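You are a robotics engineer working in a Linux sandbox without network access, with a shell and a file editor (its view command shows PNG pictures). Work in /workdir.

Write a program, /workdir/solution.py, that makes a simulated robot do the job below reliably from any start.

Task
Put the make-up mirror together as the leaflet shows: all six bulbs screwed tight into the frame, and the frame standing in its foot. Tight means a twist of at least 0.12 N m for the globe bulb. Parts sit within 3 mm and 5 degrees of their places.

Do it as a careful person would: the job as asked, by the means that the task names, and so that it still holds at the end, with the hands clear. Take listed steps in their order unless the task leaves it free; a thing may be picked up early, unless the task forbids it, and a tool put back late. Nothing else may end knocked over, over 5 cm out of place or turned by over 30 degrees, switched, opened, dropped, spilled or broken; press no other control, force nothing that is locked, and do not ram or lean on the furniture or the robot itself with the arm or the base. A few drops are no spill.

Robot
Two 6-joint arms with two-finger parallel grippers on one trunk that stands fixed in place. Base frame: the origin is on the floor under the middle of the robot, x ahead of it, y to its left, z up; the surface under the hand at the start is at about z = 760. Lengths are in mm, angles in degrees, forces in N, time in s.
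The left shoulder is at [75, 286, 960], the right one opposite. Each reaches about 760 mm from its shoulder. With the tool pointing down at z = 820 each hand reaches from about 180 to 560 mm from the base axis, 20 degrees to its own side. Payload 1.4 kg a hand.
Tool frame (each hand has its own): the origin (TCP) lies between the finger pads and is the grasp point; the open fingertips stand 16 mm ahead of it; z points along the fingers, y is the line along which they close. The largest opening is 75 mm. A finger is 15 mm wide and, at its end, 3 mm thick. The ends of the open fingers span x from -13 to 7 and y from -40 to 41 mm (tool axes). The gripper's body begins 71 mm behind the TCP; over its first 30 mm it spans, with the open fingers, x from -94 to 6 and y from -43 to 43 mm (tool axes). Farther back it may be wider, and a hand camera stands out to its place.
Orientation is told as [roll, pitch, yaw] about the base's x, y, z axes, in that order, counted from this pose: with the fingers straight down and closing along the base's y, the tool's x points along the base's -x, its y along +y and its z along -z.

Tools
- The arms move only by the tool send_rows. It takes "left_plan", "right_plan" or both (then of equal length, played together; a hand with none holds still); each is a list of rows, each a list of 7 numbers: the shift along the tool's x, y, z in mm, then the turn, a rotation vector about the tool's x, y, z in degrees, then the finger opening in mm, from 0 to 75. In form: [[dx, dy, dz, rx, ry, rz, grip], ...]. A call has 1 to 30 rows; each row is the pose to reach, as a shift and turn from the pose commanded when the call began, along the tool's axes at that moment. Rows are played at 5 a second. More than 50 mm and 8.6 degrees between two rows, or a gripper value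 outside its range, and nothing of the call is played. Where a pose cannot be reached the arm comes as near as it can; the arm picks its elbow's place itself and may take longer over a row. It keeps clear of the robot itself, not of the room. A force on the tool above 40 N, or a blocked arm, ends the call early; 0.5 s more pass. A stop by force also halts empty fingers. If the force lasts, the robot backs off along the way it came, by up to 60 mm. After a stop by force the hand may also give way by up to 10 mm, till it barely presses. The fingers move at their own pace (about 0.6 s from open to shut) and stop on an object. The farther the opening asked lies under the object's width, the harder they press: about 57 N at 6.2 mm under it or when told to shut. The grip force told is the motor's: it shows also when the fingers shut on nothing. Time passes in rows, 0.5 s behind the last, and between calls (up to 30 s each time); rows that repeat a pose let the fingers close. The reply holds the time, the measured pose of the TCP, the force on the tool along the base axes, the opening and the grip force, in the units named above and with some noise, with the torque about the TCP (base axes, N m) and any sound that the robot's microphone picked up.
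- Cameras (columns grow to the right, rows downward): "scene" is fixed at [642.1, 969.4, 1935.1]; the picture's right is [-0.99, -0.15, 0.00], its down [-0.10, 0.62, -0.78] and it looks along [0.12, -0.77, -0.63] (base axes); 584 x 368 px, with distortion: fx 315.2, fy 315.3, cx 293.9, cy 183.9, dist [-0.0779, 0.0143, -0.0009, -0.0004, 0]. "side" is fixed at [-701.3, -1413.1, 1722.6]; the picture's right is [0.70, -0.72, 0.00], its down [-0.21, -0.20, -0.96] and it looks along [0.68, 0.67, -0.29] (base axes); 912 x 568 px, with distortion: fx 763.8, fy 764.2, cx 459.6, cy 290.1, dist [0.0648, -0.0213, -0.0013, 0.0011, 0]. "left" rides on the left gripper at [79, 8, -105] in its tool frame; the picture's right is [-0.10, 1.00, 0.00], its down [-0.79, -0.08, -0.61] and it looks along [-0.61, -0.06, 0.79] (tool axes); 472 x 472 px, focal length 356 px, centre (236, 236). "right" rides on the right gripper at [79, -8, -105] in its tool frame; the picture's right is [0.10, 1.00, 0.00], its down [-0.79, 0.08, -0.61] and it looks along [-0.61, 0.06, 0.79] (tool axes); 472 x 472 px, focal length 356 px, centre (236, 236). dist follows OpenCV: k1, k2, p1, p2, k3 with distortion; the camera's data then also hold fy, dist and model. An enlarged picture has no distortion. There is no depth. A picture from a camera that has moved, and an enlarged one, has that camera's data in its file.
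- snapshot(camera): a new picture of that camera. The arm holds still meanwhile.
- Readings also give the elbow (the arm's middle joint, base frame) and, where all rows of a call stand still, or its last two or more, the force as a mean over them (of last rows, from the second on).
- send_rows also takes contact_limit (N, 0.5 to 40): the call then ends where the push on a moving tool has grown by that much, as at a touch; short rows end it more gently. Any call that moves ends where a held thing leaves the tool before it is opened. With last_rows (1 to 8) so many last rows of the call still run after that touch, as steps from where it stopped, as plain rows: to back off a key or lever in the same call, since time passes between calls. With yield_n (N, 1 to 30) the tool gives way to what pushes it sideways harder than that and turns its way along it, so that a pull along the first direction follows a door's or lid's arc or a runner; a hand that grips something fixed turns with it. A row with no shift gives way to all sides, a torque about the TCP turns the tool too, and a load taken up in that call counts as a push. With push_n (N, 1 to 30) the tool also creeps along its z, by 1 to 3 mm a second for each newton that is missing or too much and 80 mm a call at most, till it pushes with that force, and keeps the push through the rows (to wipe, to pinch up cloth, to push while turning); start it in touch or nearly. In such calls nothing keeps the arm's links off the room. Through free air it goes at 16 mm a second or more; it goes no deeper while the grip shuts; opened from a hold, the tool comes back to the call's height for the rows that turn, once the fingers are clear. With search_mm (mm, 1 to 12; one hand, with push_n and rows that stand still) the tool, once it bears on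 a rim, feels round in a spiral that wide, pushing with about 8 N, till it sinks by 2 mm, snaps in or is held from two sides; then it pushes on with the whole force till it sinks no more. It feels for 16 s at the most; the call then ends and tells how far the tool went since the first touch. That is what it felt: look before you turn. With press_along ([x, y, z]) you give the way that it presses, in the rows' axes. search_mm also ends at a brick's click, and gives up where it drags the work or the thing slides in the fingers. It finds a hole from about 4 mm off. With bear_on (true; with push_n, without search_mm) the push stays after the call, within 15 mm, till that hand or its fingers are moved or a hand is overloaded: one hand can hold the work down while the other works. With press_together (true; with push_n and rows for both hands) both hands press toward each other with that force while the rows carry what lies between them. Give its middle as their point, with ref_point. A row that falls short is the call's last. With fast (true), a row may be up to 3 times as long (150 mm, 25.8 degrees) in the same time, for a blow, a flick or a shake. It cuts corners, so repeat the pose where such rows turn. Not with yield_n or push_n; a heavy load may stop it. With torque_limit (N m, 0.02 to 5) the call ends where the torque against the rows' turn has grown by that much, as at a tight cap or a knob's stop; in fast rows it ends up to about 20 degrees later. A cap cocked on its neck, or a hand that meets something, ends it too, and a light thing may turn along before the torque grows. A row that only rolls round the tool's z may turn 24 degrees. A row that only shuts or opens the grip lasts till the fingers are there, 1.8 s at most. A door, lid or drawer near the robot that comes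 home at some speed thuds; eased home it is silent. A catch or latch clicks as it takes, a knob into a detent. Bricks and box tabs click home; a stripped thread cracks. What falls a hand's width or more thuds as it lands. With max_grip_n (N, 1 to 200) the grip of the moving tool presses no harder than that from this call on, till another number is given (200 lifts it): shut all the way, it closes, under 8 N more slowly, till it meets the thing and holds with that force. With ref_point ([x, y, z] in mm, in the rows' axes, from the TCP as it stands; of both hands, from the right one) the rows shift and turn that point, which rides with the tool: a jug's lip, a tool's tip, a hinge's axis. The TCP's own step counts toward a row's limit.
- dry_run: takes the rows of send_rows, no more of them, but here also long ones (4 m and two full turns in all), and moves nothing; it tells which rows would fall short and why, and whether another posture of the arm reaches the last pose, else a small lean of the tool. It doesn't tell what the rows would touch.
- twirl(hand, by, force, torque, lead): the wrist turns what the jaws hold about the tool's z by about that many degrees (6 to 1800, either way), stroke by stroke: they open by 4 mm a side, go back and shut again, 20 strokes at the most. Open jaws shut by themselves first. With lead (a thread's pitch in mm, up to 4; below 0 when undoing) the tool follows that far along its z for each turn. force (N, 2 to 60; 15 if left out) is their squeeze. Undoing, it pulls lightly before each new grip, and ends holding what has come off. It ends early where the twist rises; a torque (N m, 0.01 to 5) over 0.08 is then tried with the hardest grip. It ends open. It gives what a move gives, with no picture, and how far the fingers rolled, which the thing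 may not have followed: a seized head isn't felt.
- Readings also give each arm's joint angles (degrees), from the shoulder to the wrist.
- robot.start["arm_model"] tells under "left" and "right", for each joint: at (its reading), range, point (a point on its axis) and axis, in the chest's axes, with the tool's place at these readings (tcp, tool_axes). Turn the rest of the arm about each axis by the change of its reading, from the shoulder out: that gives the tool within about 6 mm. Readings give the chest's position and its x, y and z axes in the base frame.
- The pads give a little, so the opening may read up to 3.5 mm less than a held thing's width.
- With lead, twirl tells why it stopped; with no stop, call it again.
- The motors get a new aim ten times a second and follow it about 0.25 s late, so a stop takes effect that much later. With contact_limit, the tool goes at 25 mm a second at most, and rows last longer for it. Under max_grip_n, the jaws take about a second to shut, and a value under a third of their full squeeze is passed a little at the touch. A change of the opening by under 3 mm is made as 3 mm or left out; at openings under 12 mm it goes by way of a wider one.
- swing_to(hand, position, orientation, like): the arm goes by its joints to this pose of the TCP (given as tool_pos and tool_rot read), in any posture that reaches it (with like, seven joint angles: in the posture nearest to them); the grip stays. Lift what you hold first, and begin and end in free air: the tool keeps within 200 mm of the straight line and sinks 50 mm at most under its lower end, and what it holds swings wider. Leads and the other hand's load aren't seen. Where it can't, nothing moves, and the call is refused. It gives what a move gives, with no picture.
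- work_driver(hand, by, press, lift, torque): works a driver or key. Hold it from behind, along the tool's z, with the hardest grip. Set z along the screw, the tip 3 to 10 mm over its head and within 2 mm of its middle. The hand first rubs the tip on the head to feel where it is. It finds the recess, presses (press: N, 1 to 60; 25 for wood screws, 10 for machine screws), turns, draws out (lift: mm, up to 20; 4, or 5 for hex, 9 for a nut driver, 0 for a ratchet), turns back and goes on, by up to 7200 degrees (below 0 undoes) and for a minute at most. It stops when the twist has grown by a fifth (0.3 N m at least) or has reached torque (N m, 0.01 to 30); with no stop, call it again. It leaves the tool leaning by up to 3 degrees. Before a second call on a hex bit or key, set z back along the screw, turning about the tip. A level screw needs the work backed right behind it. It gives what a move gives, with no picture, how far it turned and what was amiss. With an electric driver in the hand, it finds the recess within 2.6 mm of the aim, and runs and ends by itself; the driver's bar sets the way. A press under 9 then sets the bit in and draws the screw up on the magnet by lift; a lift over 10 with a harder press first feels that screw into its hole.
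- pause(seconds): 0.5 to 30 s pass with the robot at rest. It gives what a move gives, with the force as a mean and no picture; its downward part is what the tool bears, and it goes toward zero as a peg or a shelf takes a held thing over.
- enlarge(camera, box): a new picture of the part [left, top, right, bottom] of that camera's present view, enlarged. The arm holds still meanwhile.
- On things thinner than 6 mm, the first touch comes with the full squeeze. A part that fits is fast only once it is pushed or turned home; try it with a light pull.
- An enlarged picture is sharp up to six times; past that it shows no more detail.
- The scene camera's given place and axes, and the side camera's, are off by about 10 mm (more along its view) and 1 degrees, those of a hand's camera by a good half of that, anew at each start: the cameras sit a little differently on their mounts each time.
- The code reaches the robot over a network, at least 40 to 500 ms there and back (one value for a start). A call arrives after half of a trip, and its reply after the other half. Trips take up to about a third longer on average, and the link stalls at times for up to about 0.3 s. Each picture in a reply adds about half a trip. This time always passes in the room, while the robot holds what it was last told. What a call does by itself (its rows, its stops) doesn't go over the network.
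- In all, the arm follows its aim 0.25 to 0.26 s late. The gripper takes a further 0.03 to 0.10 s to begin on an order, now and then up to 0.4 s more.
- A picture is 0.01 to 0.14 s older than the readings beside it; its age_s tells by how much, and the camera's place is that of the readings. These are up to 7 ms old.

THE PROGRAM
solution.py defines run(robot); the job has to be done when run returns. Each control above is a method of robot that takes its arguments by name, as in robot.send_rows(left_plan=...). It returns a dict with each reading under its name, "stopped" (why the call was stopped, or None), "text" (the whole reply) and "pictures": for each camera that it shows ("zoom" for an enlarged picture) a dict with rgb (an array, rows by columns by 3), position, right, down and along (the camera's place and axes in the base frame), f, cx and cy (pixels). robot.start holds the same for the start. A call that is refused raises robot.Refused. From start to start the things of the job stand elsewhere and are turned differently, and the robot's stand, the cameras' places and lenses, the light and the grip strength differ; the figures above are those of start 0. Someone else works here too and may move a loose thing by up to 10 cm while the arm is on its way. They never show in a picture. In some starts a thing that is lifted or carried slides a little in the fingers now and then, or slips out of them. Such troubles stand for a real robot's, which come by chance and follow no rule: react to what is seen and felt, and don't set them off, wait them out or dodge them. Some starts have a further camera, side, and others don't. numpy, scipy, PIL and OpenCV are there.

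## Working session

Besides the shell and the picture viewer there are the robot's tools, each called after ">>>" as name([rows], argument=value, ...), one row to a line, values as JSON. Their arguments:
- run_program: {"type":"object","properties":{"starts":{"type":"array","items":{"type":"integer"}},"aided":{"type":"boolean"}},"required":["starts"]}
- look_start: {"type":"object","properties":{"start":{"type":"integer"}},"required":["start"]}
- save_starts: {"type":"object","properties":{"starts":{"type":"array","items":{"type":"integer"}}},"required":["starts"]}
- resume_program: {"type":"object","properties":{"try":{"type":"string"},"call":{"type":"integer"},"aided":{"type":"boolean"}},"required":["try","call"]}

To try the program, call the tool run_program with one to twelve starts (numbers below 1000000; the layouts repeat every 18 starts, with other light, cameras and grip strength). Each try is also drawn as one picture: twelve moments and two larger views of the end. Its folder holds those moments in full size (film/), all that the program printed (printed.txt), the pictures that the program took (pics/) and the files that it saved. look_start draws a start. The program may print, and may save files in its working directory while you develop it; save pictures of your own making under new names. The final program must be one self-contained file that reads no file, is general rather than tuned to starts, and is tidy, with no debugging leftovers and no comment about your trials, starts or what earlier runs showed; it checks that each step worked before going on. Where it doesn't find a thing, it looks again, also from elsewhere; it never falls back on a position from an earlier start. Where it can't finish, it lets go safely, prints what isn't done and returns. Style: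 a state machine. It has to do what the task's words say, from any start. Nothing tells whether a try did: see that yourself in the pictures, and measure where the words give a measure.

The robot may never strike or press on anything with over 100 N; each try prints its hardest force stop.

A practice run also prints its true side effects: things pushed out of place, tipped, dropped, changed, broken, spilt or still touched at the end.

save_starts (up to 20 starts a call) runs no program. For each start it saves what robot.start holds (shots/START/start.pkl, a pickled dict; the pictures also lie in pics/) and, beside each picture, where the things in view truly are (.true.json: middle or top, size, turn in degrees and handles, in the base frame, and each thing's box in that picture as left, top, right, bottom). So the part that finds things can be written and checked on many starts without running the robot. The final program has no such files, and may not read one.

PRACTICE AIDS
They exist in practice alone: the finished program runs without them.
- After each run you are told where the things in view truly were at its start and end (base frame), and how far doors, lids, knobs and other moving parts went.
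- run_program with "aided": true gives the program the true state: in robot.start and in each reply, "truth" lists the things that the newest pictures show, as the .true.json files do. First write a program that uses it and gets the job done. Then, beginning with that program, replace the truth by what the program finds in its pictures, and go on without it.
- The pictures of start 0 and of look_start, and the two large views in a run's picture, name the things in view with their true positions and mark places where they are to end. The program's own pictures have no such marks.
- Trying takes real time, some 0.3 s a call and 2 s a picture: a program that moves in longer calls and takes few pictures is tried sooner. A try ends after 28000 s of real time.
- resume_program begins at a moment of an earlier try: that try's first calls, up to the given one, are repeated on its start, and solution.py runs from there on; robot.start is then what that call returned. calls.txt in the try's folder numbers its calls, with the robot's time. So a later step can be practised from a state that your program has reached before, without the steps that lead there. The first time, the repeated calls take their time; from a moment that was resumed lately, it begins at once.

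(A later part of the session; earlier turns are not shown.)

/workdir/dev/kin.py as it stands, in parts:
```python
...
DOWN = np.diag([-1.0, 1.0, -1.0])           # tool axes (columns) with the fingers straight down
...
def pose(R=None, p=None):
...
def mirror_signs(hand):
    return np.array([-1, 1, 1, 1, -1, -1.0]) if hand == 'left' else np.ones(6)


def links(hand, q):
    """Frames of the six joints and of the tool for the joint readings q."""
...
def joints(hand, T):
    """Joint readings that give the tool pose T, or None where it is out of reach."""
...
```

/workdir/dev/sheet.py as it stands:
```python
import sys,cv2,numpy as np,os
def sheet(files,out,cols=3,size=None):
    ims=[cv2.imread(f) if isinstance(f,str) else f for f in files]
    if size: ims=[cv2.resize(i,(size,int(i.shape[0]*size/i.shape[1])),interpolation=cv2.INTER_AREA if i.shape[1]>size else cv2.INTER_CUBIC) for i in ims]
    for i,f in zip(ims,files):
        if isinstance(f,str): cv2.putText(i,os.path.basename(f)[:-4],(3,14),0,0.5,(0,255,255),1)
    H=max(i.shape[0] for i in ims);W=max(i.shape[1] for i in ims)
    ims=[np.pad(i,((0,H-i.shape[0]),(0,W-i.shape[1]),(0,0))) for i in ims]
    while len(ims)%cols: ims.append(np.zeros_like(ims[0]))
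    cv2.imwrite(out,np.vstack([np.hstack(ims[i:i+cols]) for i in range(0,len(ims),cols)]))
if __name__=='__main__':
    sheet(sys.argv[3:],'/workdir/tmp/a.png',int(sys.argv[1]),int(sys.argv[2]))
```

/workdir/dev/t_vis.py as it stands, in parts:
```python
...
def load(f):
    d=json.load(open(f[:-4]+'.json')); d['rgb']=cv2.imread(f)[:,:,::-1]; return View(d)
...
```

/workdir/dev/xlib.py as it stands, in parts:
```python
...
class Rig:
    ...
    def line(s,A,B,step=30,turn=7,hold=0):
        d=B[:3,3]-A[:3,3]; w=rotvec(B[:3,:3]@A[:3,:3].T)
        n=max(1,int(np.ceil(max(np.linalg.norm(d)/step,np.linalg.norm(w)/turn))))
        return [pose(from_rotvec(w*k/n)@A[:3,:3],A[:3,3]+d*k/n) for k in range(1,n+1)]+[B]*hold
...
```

View /workdir/start0/pics/000_scene.png

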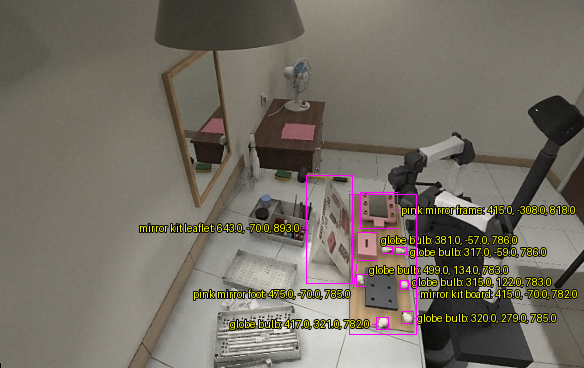

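View /workdir/start0/pics/000_side.png

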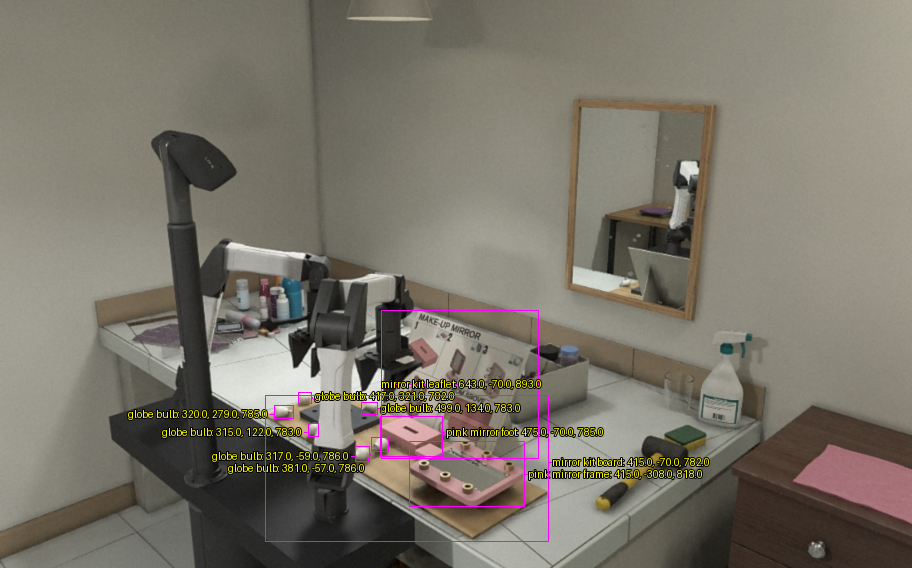

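```bash
cd /workdir && ls runs/005_start0/pics | grep png | tr '\n' ' '; ls runs/004_start0/pics | grep png | tr '\n' ' '; ls runs/003_start14/pics | grep png | tr '\n' ' '; cat dev/an1.py; cat dev/e1.py; cat shots/0/pics/000_side.true.json | head -c 2500
```

```text
000_left.png 000_right.png 000_scene.png 000_side.png 002_right.png 004_right.png 007_right.png 009_right.png 011_right.png 014_right.png 016_right.png 017_zoom.png 020_right.png 021_zoom.png 023_right.png 025_right.png 027_right.png 030_right.png 032_right.png 034_right.png 038_left.png 040_left.png 043_left.png 045_left.png 047_left.png 050_left.png 051_zoom.png 053_left.png 054_zoom.png 056_left.png 058_left.png 061_left.png 063_left.png 065_left.png 067_left.png 068_zoom.png 069_zoom.png 070_zoom.png 071_zoom.png 000_left.png 000_right.png 000_scene.png 000_side.png 000_left.png 000_right.png 000_scene.png 000_side.png 001_zoom.png 002_zoom.png 003_zoom.png 004_zoom.png 005_zoom.png 006_zoom.png 007_zoom.png 008_zoom.png from kin import *
import pickle,sys,cv2
from scipy.optimize import least_squares
np.set_printoptions(precision=2,suppress=True,linewidth=200)
def toolpose(d,h): return pose(Rotation.from_euler('xyz',d[h+'_tool_rot'],degrees=True).as_matrix()@DOWN,d[h+'_tool_pos'])
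im=np.full((800,1800,3),255,np.uint8)
for ri,run in enumerate(('006_start0','006_start7')):
    L=pickle.load(open(f'../runs/{run}/log.pkl','rb'))
    for h,col in(('right',(0,0,255)),('left',(255,0,0))):
        prev=None;D=[]
        for e in L:
            q=joints(h,toolpose(e,h))
            if e['call']=='send_rows' and h+'_plan' in e['kw'] and prev is not None:
                c=joints(h,e['cmd'][h]); D.append((q-prev,c-q,q-np.delete(e[h+'_joint angles'],2)))
            prev=q
        D=np.array(D); print(run,h,'ik-vs-reading',D[:,2].mean(0),D[:,2].std(0))
        for j in range(6):
            o=np.array([150+300*j,200+400*ri])
            cv2.line(im,tuple(o-[140,0]),tuple(o+[140,0]),(0,0,0));cv2.line(im,tuple(o-[0,190]),tuple(o+[0,190]),(0,0,0))
            for k in(-1,-.5,.5,1): cv2.line(im,tuple(o+[-140,int(k*130)]),tuple(o+[140,int(k*130)]),(200,200,200))
            for m,l in zip(D[:,0,j],D[:,1,j]): cv2.circle(im,tuple((o+[np.arcsinh(m*3)*25,-l*130]).astype(int)),2,col,-1)
        S=[e for e in L if e.get('hand')==h]
        def model(x,q,T):
            F=links(h,q)
            # gravity torques
            pts=[(1,apply(F[1],(0,0,132)),1.4),(2,apply(F[2],(120,0,50)),1.0),(3,apply(F[3],(50,0,10)),.45),(4,apply(F[4],(30,0,0)),.4),(5,apply(F[6],(-35,0,-90)),.7)]
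            ax=[F[i][:3,:3]@a for i,a in enumerate((Z,Y,Y,Y,-Z,X))]
            tau=np.array([sum(np.cross(p-F[j][:3,3],-Z*m*9.81e-3)@ax[j] for i,p,m in pts if i>=j) for j in range(6)])
            dq=(x[:6]+x[6:12]*tau)*mirror_signs(h)
            return pose(None,SHOULDER[h])@pose(from_rotvec(x[12:15]),x[15:18])@pose(None,-SHOULDER[h])@links(h,q+dq)[-1]@inv(F[-1])@T@pose(from_rotvec(x[18:21]),x[21:24]),tau
        def res(x,sig):
            out=[]
            for e in S:
                T=toolpose(e,h);P=model(x,joints(h,T),T)[0];E=e['true']
                out+=[*(P[:3,3]-E[:3,3])/.7,*rotvec(P[:3,:3]@E[:3,:3].T)/.2]
            return np.r_[out,x/sig]
        for name,sig in(('off',np.r_[[2]*6,[1e-3]*18]),('off+tool',np.r_[[2]*6,[1e-3]*12,[.5]*3,[1.5]*3]),('off+base+tool',np.r_[[2]*6,[1e-3]*6,[1]*3,[5]*3,[.5]*3,[1.5]*3]),('off+flex+tool',np.r_[[2]*6,[.3]*3,[1.5]*3,[1e-3]*6,[.5]*3,[1.5]*3]),('all',np.r_[[2]*6,[.3]*3,[1.5]*3,[1]*3,[5]*3,[.5]*3,[1.5]*3])):
            r=least_squares(res,np.zeros(24),args=(sig,));f=r.fun[:-24].reshape(-1,6)*([.7]*3+[.2]*3)
            print('  ',name,f.std(0),r.x[sig>.01])
cv2.imwrite('../tmp/a.png',im)
def main(g):
    fr=np.array(g.thing('frame')[0]['centre']); ft=np.array(g.thing('foot')[0]['centre'])
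    def look(h,target,dist,yaw,tilt,row=110):
        # put target at image row 'row'
        while True:
            R=rot(Z,yaw)@rot(Y,-tilt)@DOWN
            a=np.radians(37.7)+np.arctan((row-236)/356)
            p=np.array(target)-R@(np.array([79,0,-105])+dist*np.array([-np.sin(a),0,np.cos(a)]))
            if margin(h,pose(R,p))>4: break
            tilt+=3
        g.jgo(h,pose(R,p),hold=2); g.show(h); g.snap(h)
    h='right'
    look(h,fr,330,0,0)
    look(h,fr,330,30,0)
    look(h,fr,330,-30,0)
    look(h,fr,330,0,20)
    look(h,fr,330,0,40)
    look(h,fr,330,70,20)
    look(h,ft,260,30,0)
    g.zoom(h,[136,10,336,210])
    look(h,ft,300,30,25)
    g.zoom(h,[136,10,336,210])
    for o in (60,45,34,20,0,75):
        g.shut(h,o); g.snap(h); g.show(h)
    g.jgo(h,down([300,-300,1000]))
    h='left'
    tr=ft+[-60,240,0]
    look(h,tr,330,0,0)
    look(h,tr,330,30,0)
    look(h,tr,330,-30,0)
    look(h,tr,330,0,20)
    look(h,tr,330,0,40)
    look(h,ft,260,-30,0)
    g.zoom(h,[136,10,336,210])
    look(h,ft,300,-30,25)
    g.zoom(h,[136,10,336,210])
    for o in (60,45,34,20,0,75):
        g.shut(h,o); g.snap(h); g.show(h)
    g.zoom_at('side',fr,300); g.zoom_at('side',tr,300)
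    g.zoom_at('side',g.read('left')[:3,3]+[0,0,100],400)
    g.zoom_at('side',g.read('right')[:3,3]+[0,0,100],400)
{"time_s": 0.0, "things": [{"name": "pink mirror frame", "centre": [415.0, -308.0, 818.0], "size": [180.0, 255.0, 29.0], "yaw": 180.0, "tilt": 0, "foot_top_z": [804.0, 833.0], "box": [409, 441, 524, 506]}, {"name": "globe bulb", "centre": [417.0, 321.0, 782.0], "size": [34.0, 34.0, 51.0], "yaw": 10.0, "tilt": 68, "foot_top_z": [754.0, 811.0], "box": [298, 392, 311, 403]}, {"name": "globe bulb", "centre": [315.0, 122.0, 783.0], "size": [34.0, 34.0, 51.0], "yaw": -58.0, "tilt": 70, "foot_top_z": [755.0, 811.0], "box": [308, 423, 318, 436]}, {"name": "globe bulb", "centre": [320.0, 279.0, 785.0], "size": [34.0, 34.0, 51.0], "yaw": 38.0, "tilt": 90, "foot_top_z": [765.0, 806.0], "box": [274, 405, 293, 418]}, {"name": "globe bulb", "centre": [499.0, 134.0, 783.0], "size": [34.0, 34.0, 51.0], "yaw": 52.0, "tilt": 70, "foot_top_z": [752.0, 814.0], "box": [361, 402, 377, 414]}, {"name": "globe bulb", "centre": [381.0, -57.0, 786.0], "size": [34.0, 34.0, 51.0], "yaw": 96.0, "tilt": 90, "foot_top_z": [763.0, 808.0], "box": [371, 437, 388, 451]}, {"name": "globe bulb", "centre": [317.0, -59.0, 786.0], "size": [34.0, 34.0, 51.0], "yaw": -93.0, "tilt": 90, "foot_top_z": [765.0, 807.0], "box": [355, 446, 369, 461]}, {"name": "mirror kit board", "centre": [415.0, -70.0, 782.0], "size": [800.0, 250.0, 44.0], "yaw": -90.0, "tilt": 0, "foot_top_z": [760.0, 804.0], "box": [265, 395, 548, 541]}, {"name": "pink mirror foot", "centre": [475.0, -70.0, 785.0], "size": [140.0, 90.0, 32.0], "yaw": -90.0, "tilt": 0, "foot_top_z": [769.0, 801.0], "box": [380, 416, 442, 456]}, {"name": "mirror kit leaflet", "centre": [643.0, -70.0, 893.0], "size": [420.0, 193.0, 265.0], "yaw": -90.0, "tilt":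 0, "foot_top_z": [760.0, 1025.0], "box": [381, 310, 538, 458]}]}
```

```bash
cd /workdir/dev && P=../runs/005_start0/pics; python3 sheet.py 3 600 $P/002_right.png $P/011_right.png $P/020_right.png $P/038_left.png $P/047_left.png $P/053_left.png; cp ../tmp/a.png ../tmp/b.png; python3 sheet.py 2 900 ../runs/003_start14/pics/00[1-4]_zoom.png
```

```text
(no output)
```

View /workdir/tmp/b.png

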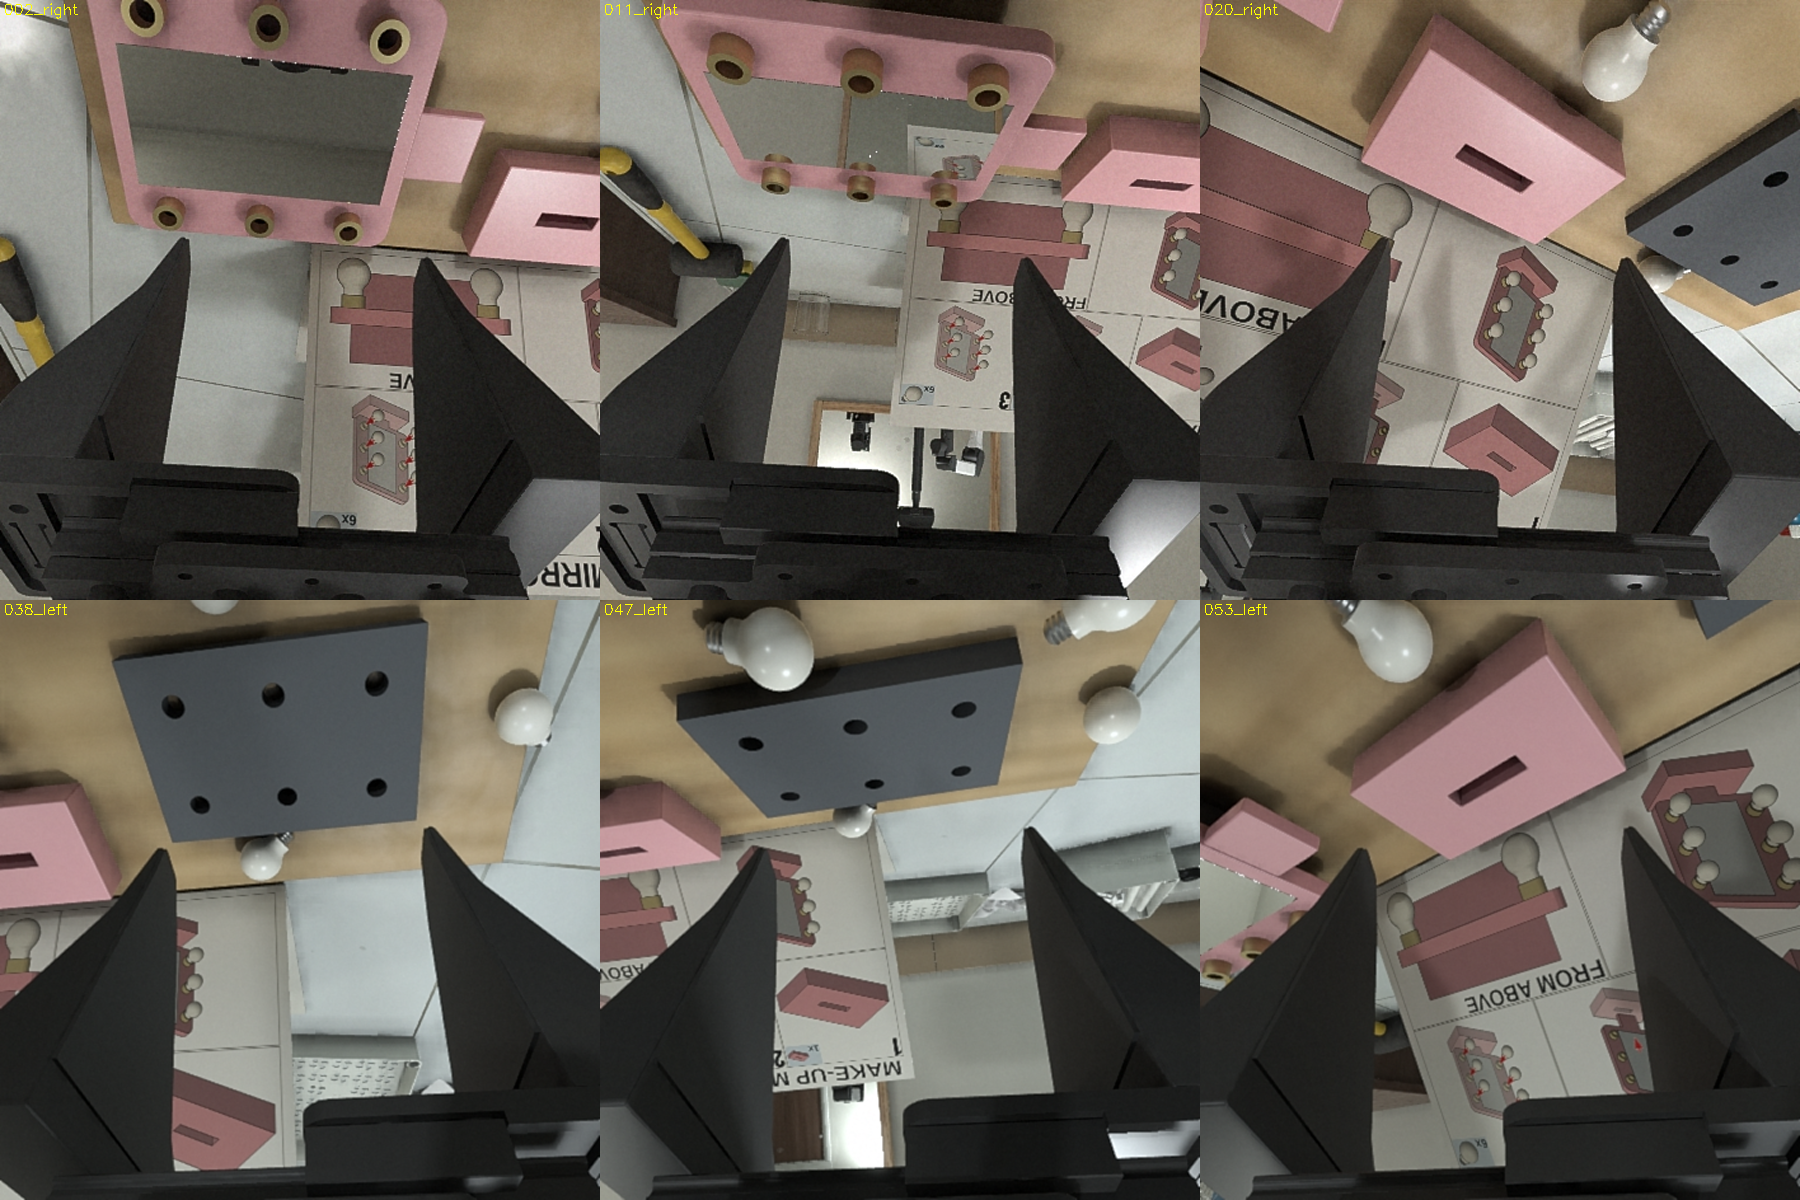

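View /workdir/tmp/a.png

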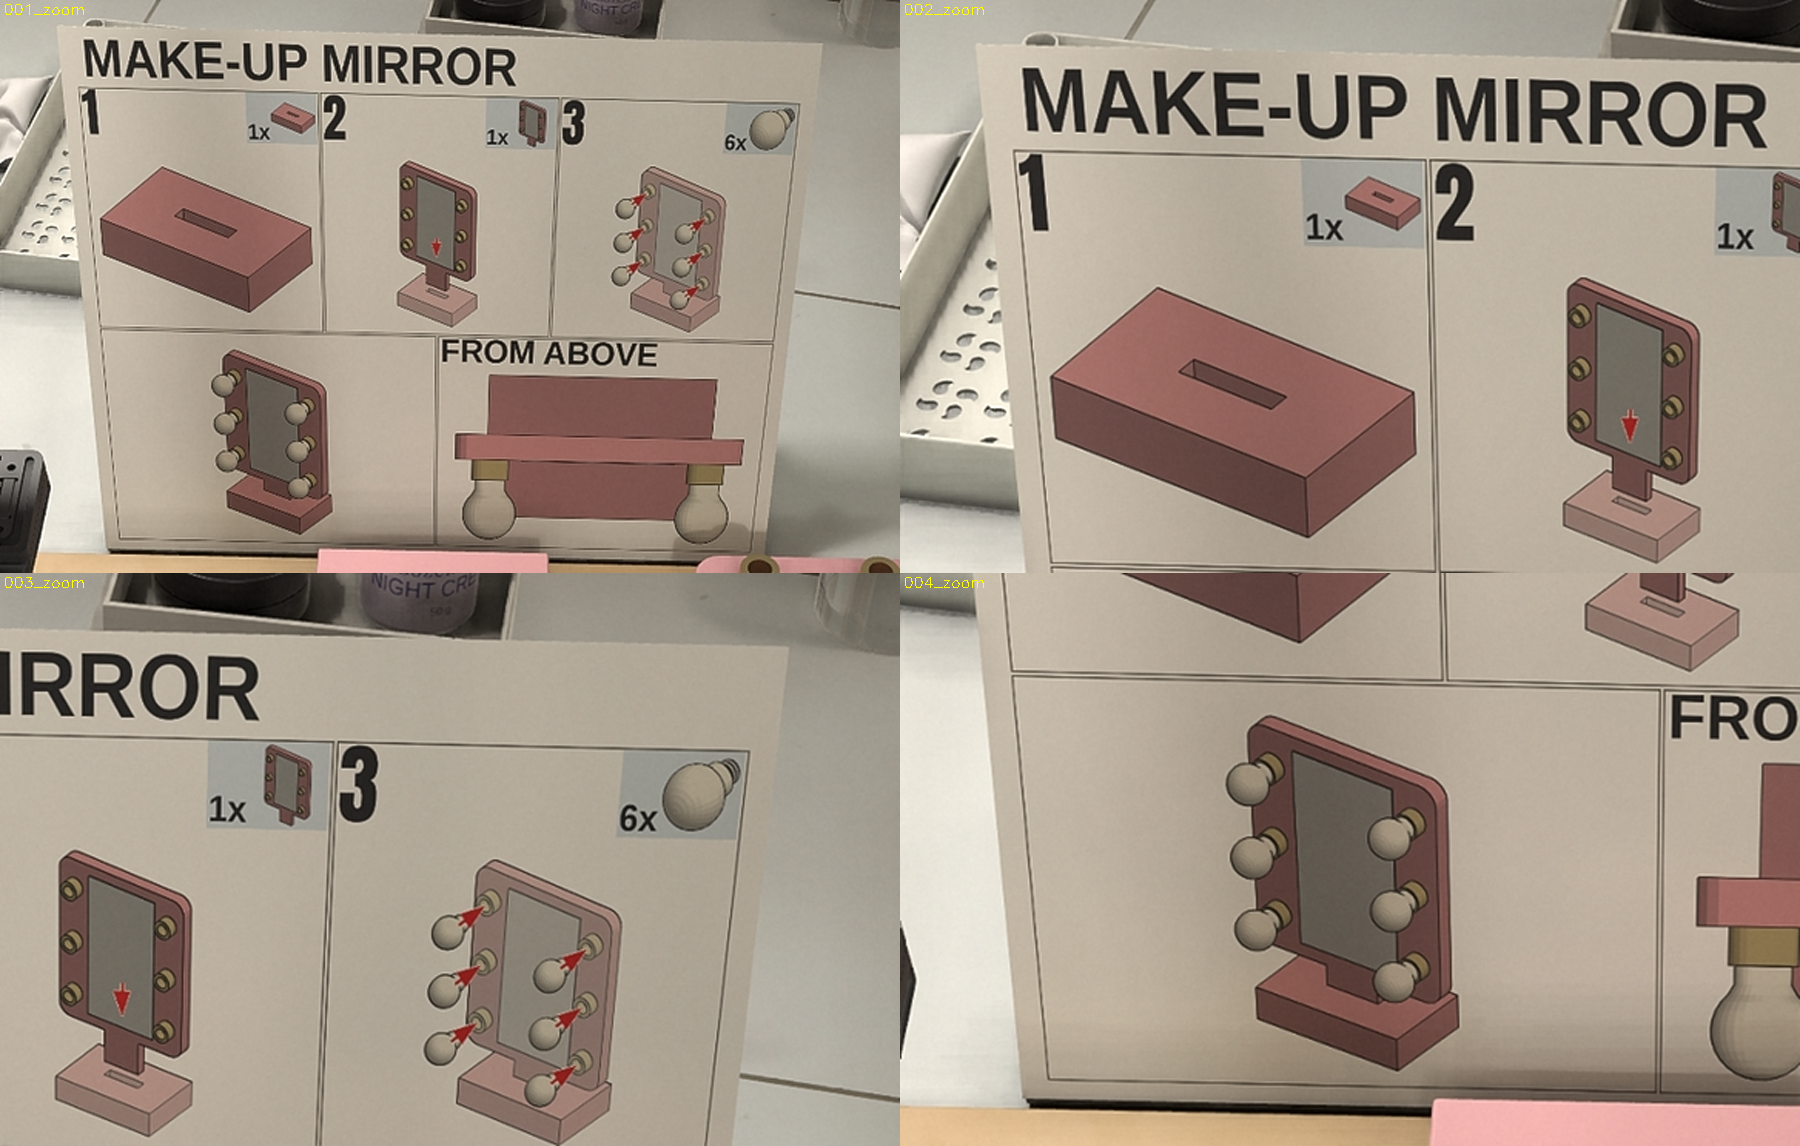

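```bash
cd /workdir/dev && cat > an2.py <<'E'
from kin import *
import pickle,sys,cv2
np.set_printoptions(precision=2,suppress=True,linewidth=200)
def toolpose(d,h): return pose(Rotation.from_euler('xyz',d[h+'_tool_rot'],degrees=True).as_matrix()@DOWN,d[h+'_tool_pos'])
def jac(h,q):
    F=links(h,q);p=F[-1][:3,3]
    ax=[F[i][:3,:3]@a*s for i,(a,s) in enumerate(zip((Z,Y,Y,Y,-Z,X),mirror_signs(h)))]
    return np.array([np.r_[np.cross(a,p-F[i][:3,3])/1000,a] for i,a in enumerate(ax)]).T
im=np.full((800,1800,3),255,np.uint8)
for ri,run in enumerate(('006_start0','006_start7')):
    L=pickle.load(open(f'../runs/{run}/log.pkl','rb'))
    for h,col in(('right',(0,0,255)),('left',(255,0,0))):
        D=[]
        for e in L:
            q=joints(h,toolpose(e,h))
            if e['call']=='send_rows' and h+'_plan' in e['kw']:
                c=joints(h,e['cmd'][h]); D.append((c-q,jac(h,q).T@np.r_[e[h+'_ft_force'],e[h+'_moment']]))
        D=np.array(D)
        for j in range(6):
            A=np.c_[D[:,0,j],np.ones(len(D))];k=np.linalg.lstsq(A,D[:,1,j],rcond=None)[0]
            print(run,h,j,'Nm/rad %.1f'%(k[0]*57.3),'off %.3f'%k[1],'res %.3f'%(D[:,1,j]-A@k).std(),'sd %.3f'%D[:,1,j].std())
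            o=np.array([150+300*j,200+400*ri])
            cv2.line(im,tuple(o-[140,0]),tuple(o+[140,0]),(0,0,0));cv2.line(im,tuple(o-[0,190]),tuple(o+[0,190]),(0,0,0))
            for m,l in zip(D[:,0,j],D[:,1,j]): cv2.circle(im,tuple((o+[m*100,-l*(80 if j<3 else 500)]).astype(int)),2,col,-1)
print(L[5]['text'])
cv2.imwrite('../tmp/a.png',im)
E
python3 an2.py
```

```text
006_start0 right 0 Nm/rad -48.5 off -0.012 res 0.193 sd 0.284
006_start0 right 1 Nm/rad 21.4 off 0.049 res 0.330 sd 0.354
006_start0 right 2 Nm/rad -106.5 off -0.178 res 0.518 sd 0.938
006_start0 right 3 Nm/rad 26.2 off -0.023 res 0.569 sd 0.591
006_start0 right 4 Nm/rad 12.8 off 0.042 res 0.130 sd 0.149
006_start0 right 5 Nm/rad -8.9 off -0.001 res 0.087 sd 0.097
006_start0 left 0 Nm/rad -60.7 off -0.025 res 0.396 sd 0.478
006_start0 left 1 Nm/rad 32.5 off -0.210 res 0.774 sd 0.930
006_start0 left 2 Nm/rad -99.9 off -0.460 res 1.261 sd 1.948
006_start0 left 3 Nm/rad 87.3 off -0.072 res 1.174 sd 1.472
006_start0 left 4 Nm/rad 8.5 off -0.018 res 0.137 sd 0.155
006_start0 left 5 Nm/rad -14.2 off -0.013 res 0.182 sd 0.220
006_start7 right 0 Nm/rad -32.3 off -0.080 res 0.220 sd 0.246
006_start7 right 1 Nm/rad 26.7 off -0.012 res 0.347 sd 0.392
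006_start7 right 2 Nm/rad -121.2 off -0.215 res 0.629 sd 1.075
006_start7 right 3 Nm/rad 35.9 off 0.213 res 0.649 sd 0.681
006_start7 right 4 Nm/rad 5.7 off 0.012 res 0.131 sd 0.135
006_start7 right 5 Nm/rad -12.4 off 0.000 res 0.079 sd 0.107
006_start7 left 0 Nm/rad -50.0 off -0.067 res 0.336 sd 0.418
006_start7 left 1 Nm/rad 34.9 off -0.074 res 0.720 sd 0.842
006_start7 left 2 Nm/rad -128.2 off -0.347 res 1.228 sd 1.898
006_start7 left 3 Nm/rad 87.1 off 0.187 res 0.981 sd 1.297
006_start7 left 4 Nm/rad 7.6 off 0.024 res 0.135 sd 0.154
006_start7 left 5 Nm/rad -12.8 off -0.000 res 0.136 sd 0.183
time_s: 7.9
left_tool_pos: [290.9, 161.7, 995.6]
left_tool_rot: [0.0, 0.3, -0.4]
left_ft_force: [-0.9, 0.7, 1.1]
left_moment: [-0.01, 0.01, -0.01]
left_opening: 75.0
left_grasp_force: 0.1
left_joint angles: [26.7, 8.1, 0.0, 92.4, 79.8, 89.9, 26.3]
left_elbow: [111.1, 273.9, 1220.8]
right_tool_pos: [403.3, -268.7, 975.6]
right_tool_rot: [-0.1, -5.3, 72.1]
right_ft_force: [-1.8, -0.5, 0.6]
right_moment: [-0.09, 0.01, -0.02]
right_opening: 75.0
right_grasp_force: 0.0
right_joint angles: [9.4, 17.9, 0.0, 84.1, 75.5, 85.4, -62.6]
right_elbow: [160.1, -282.9, 1210.9]
right joints allow a turn about the tool's z of: [190.0, -50.0]
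chest position: [0.1, 0.0, 960.0]
chest axes: [[1.0, 0.0, 0.0], [0.0, 1.0, 0.0], [0.0, 0.0, 1.0]]
```

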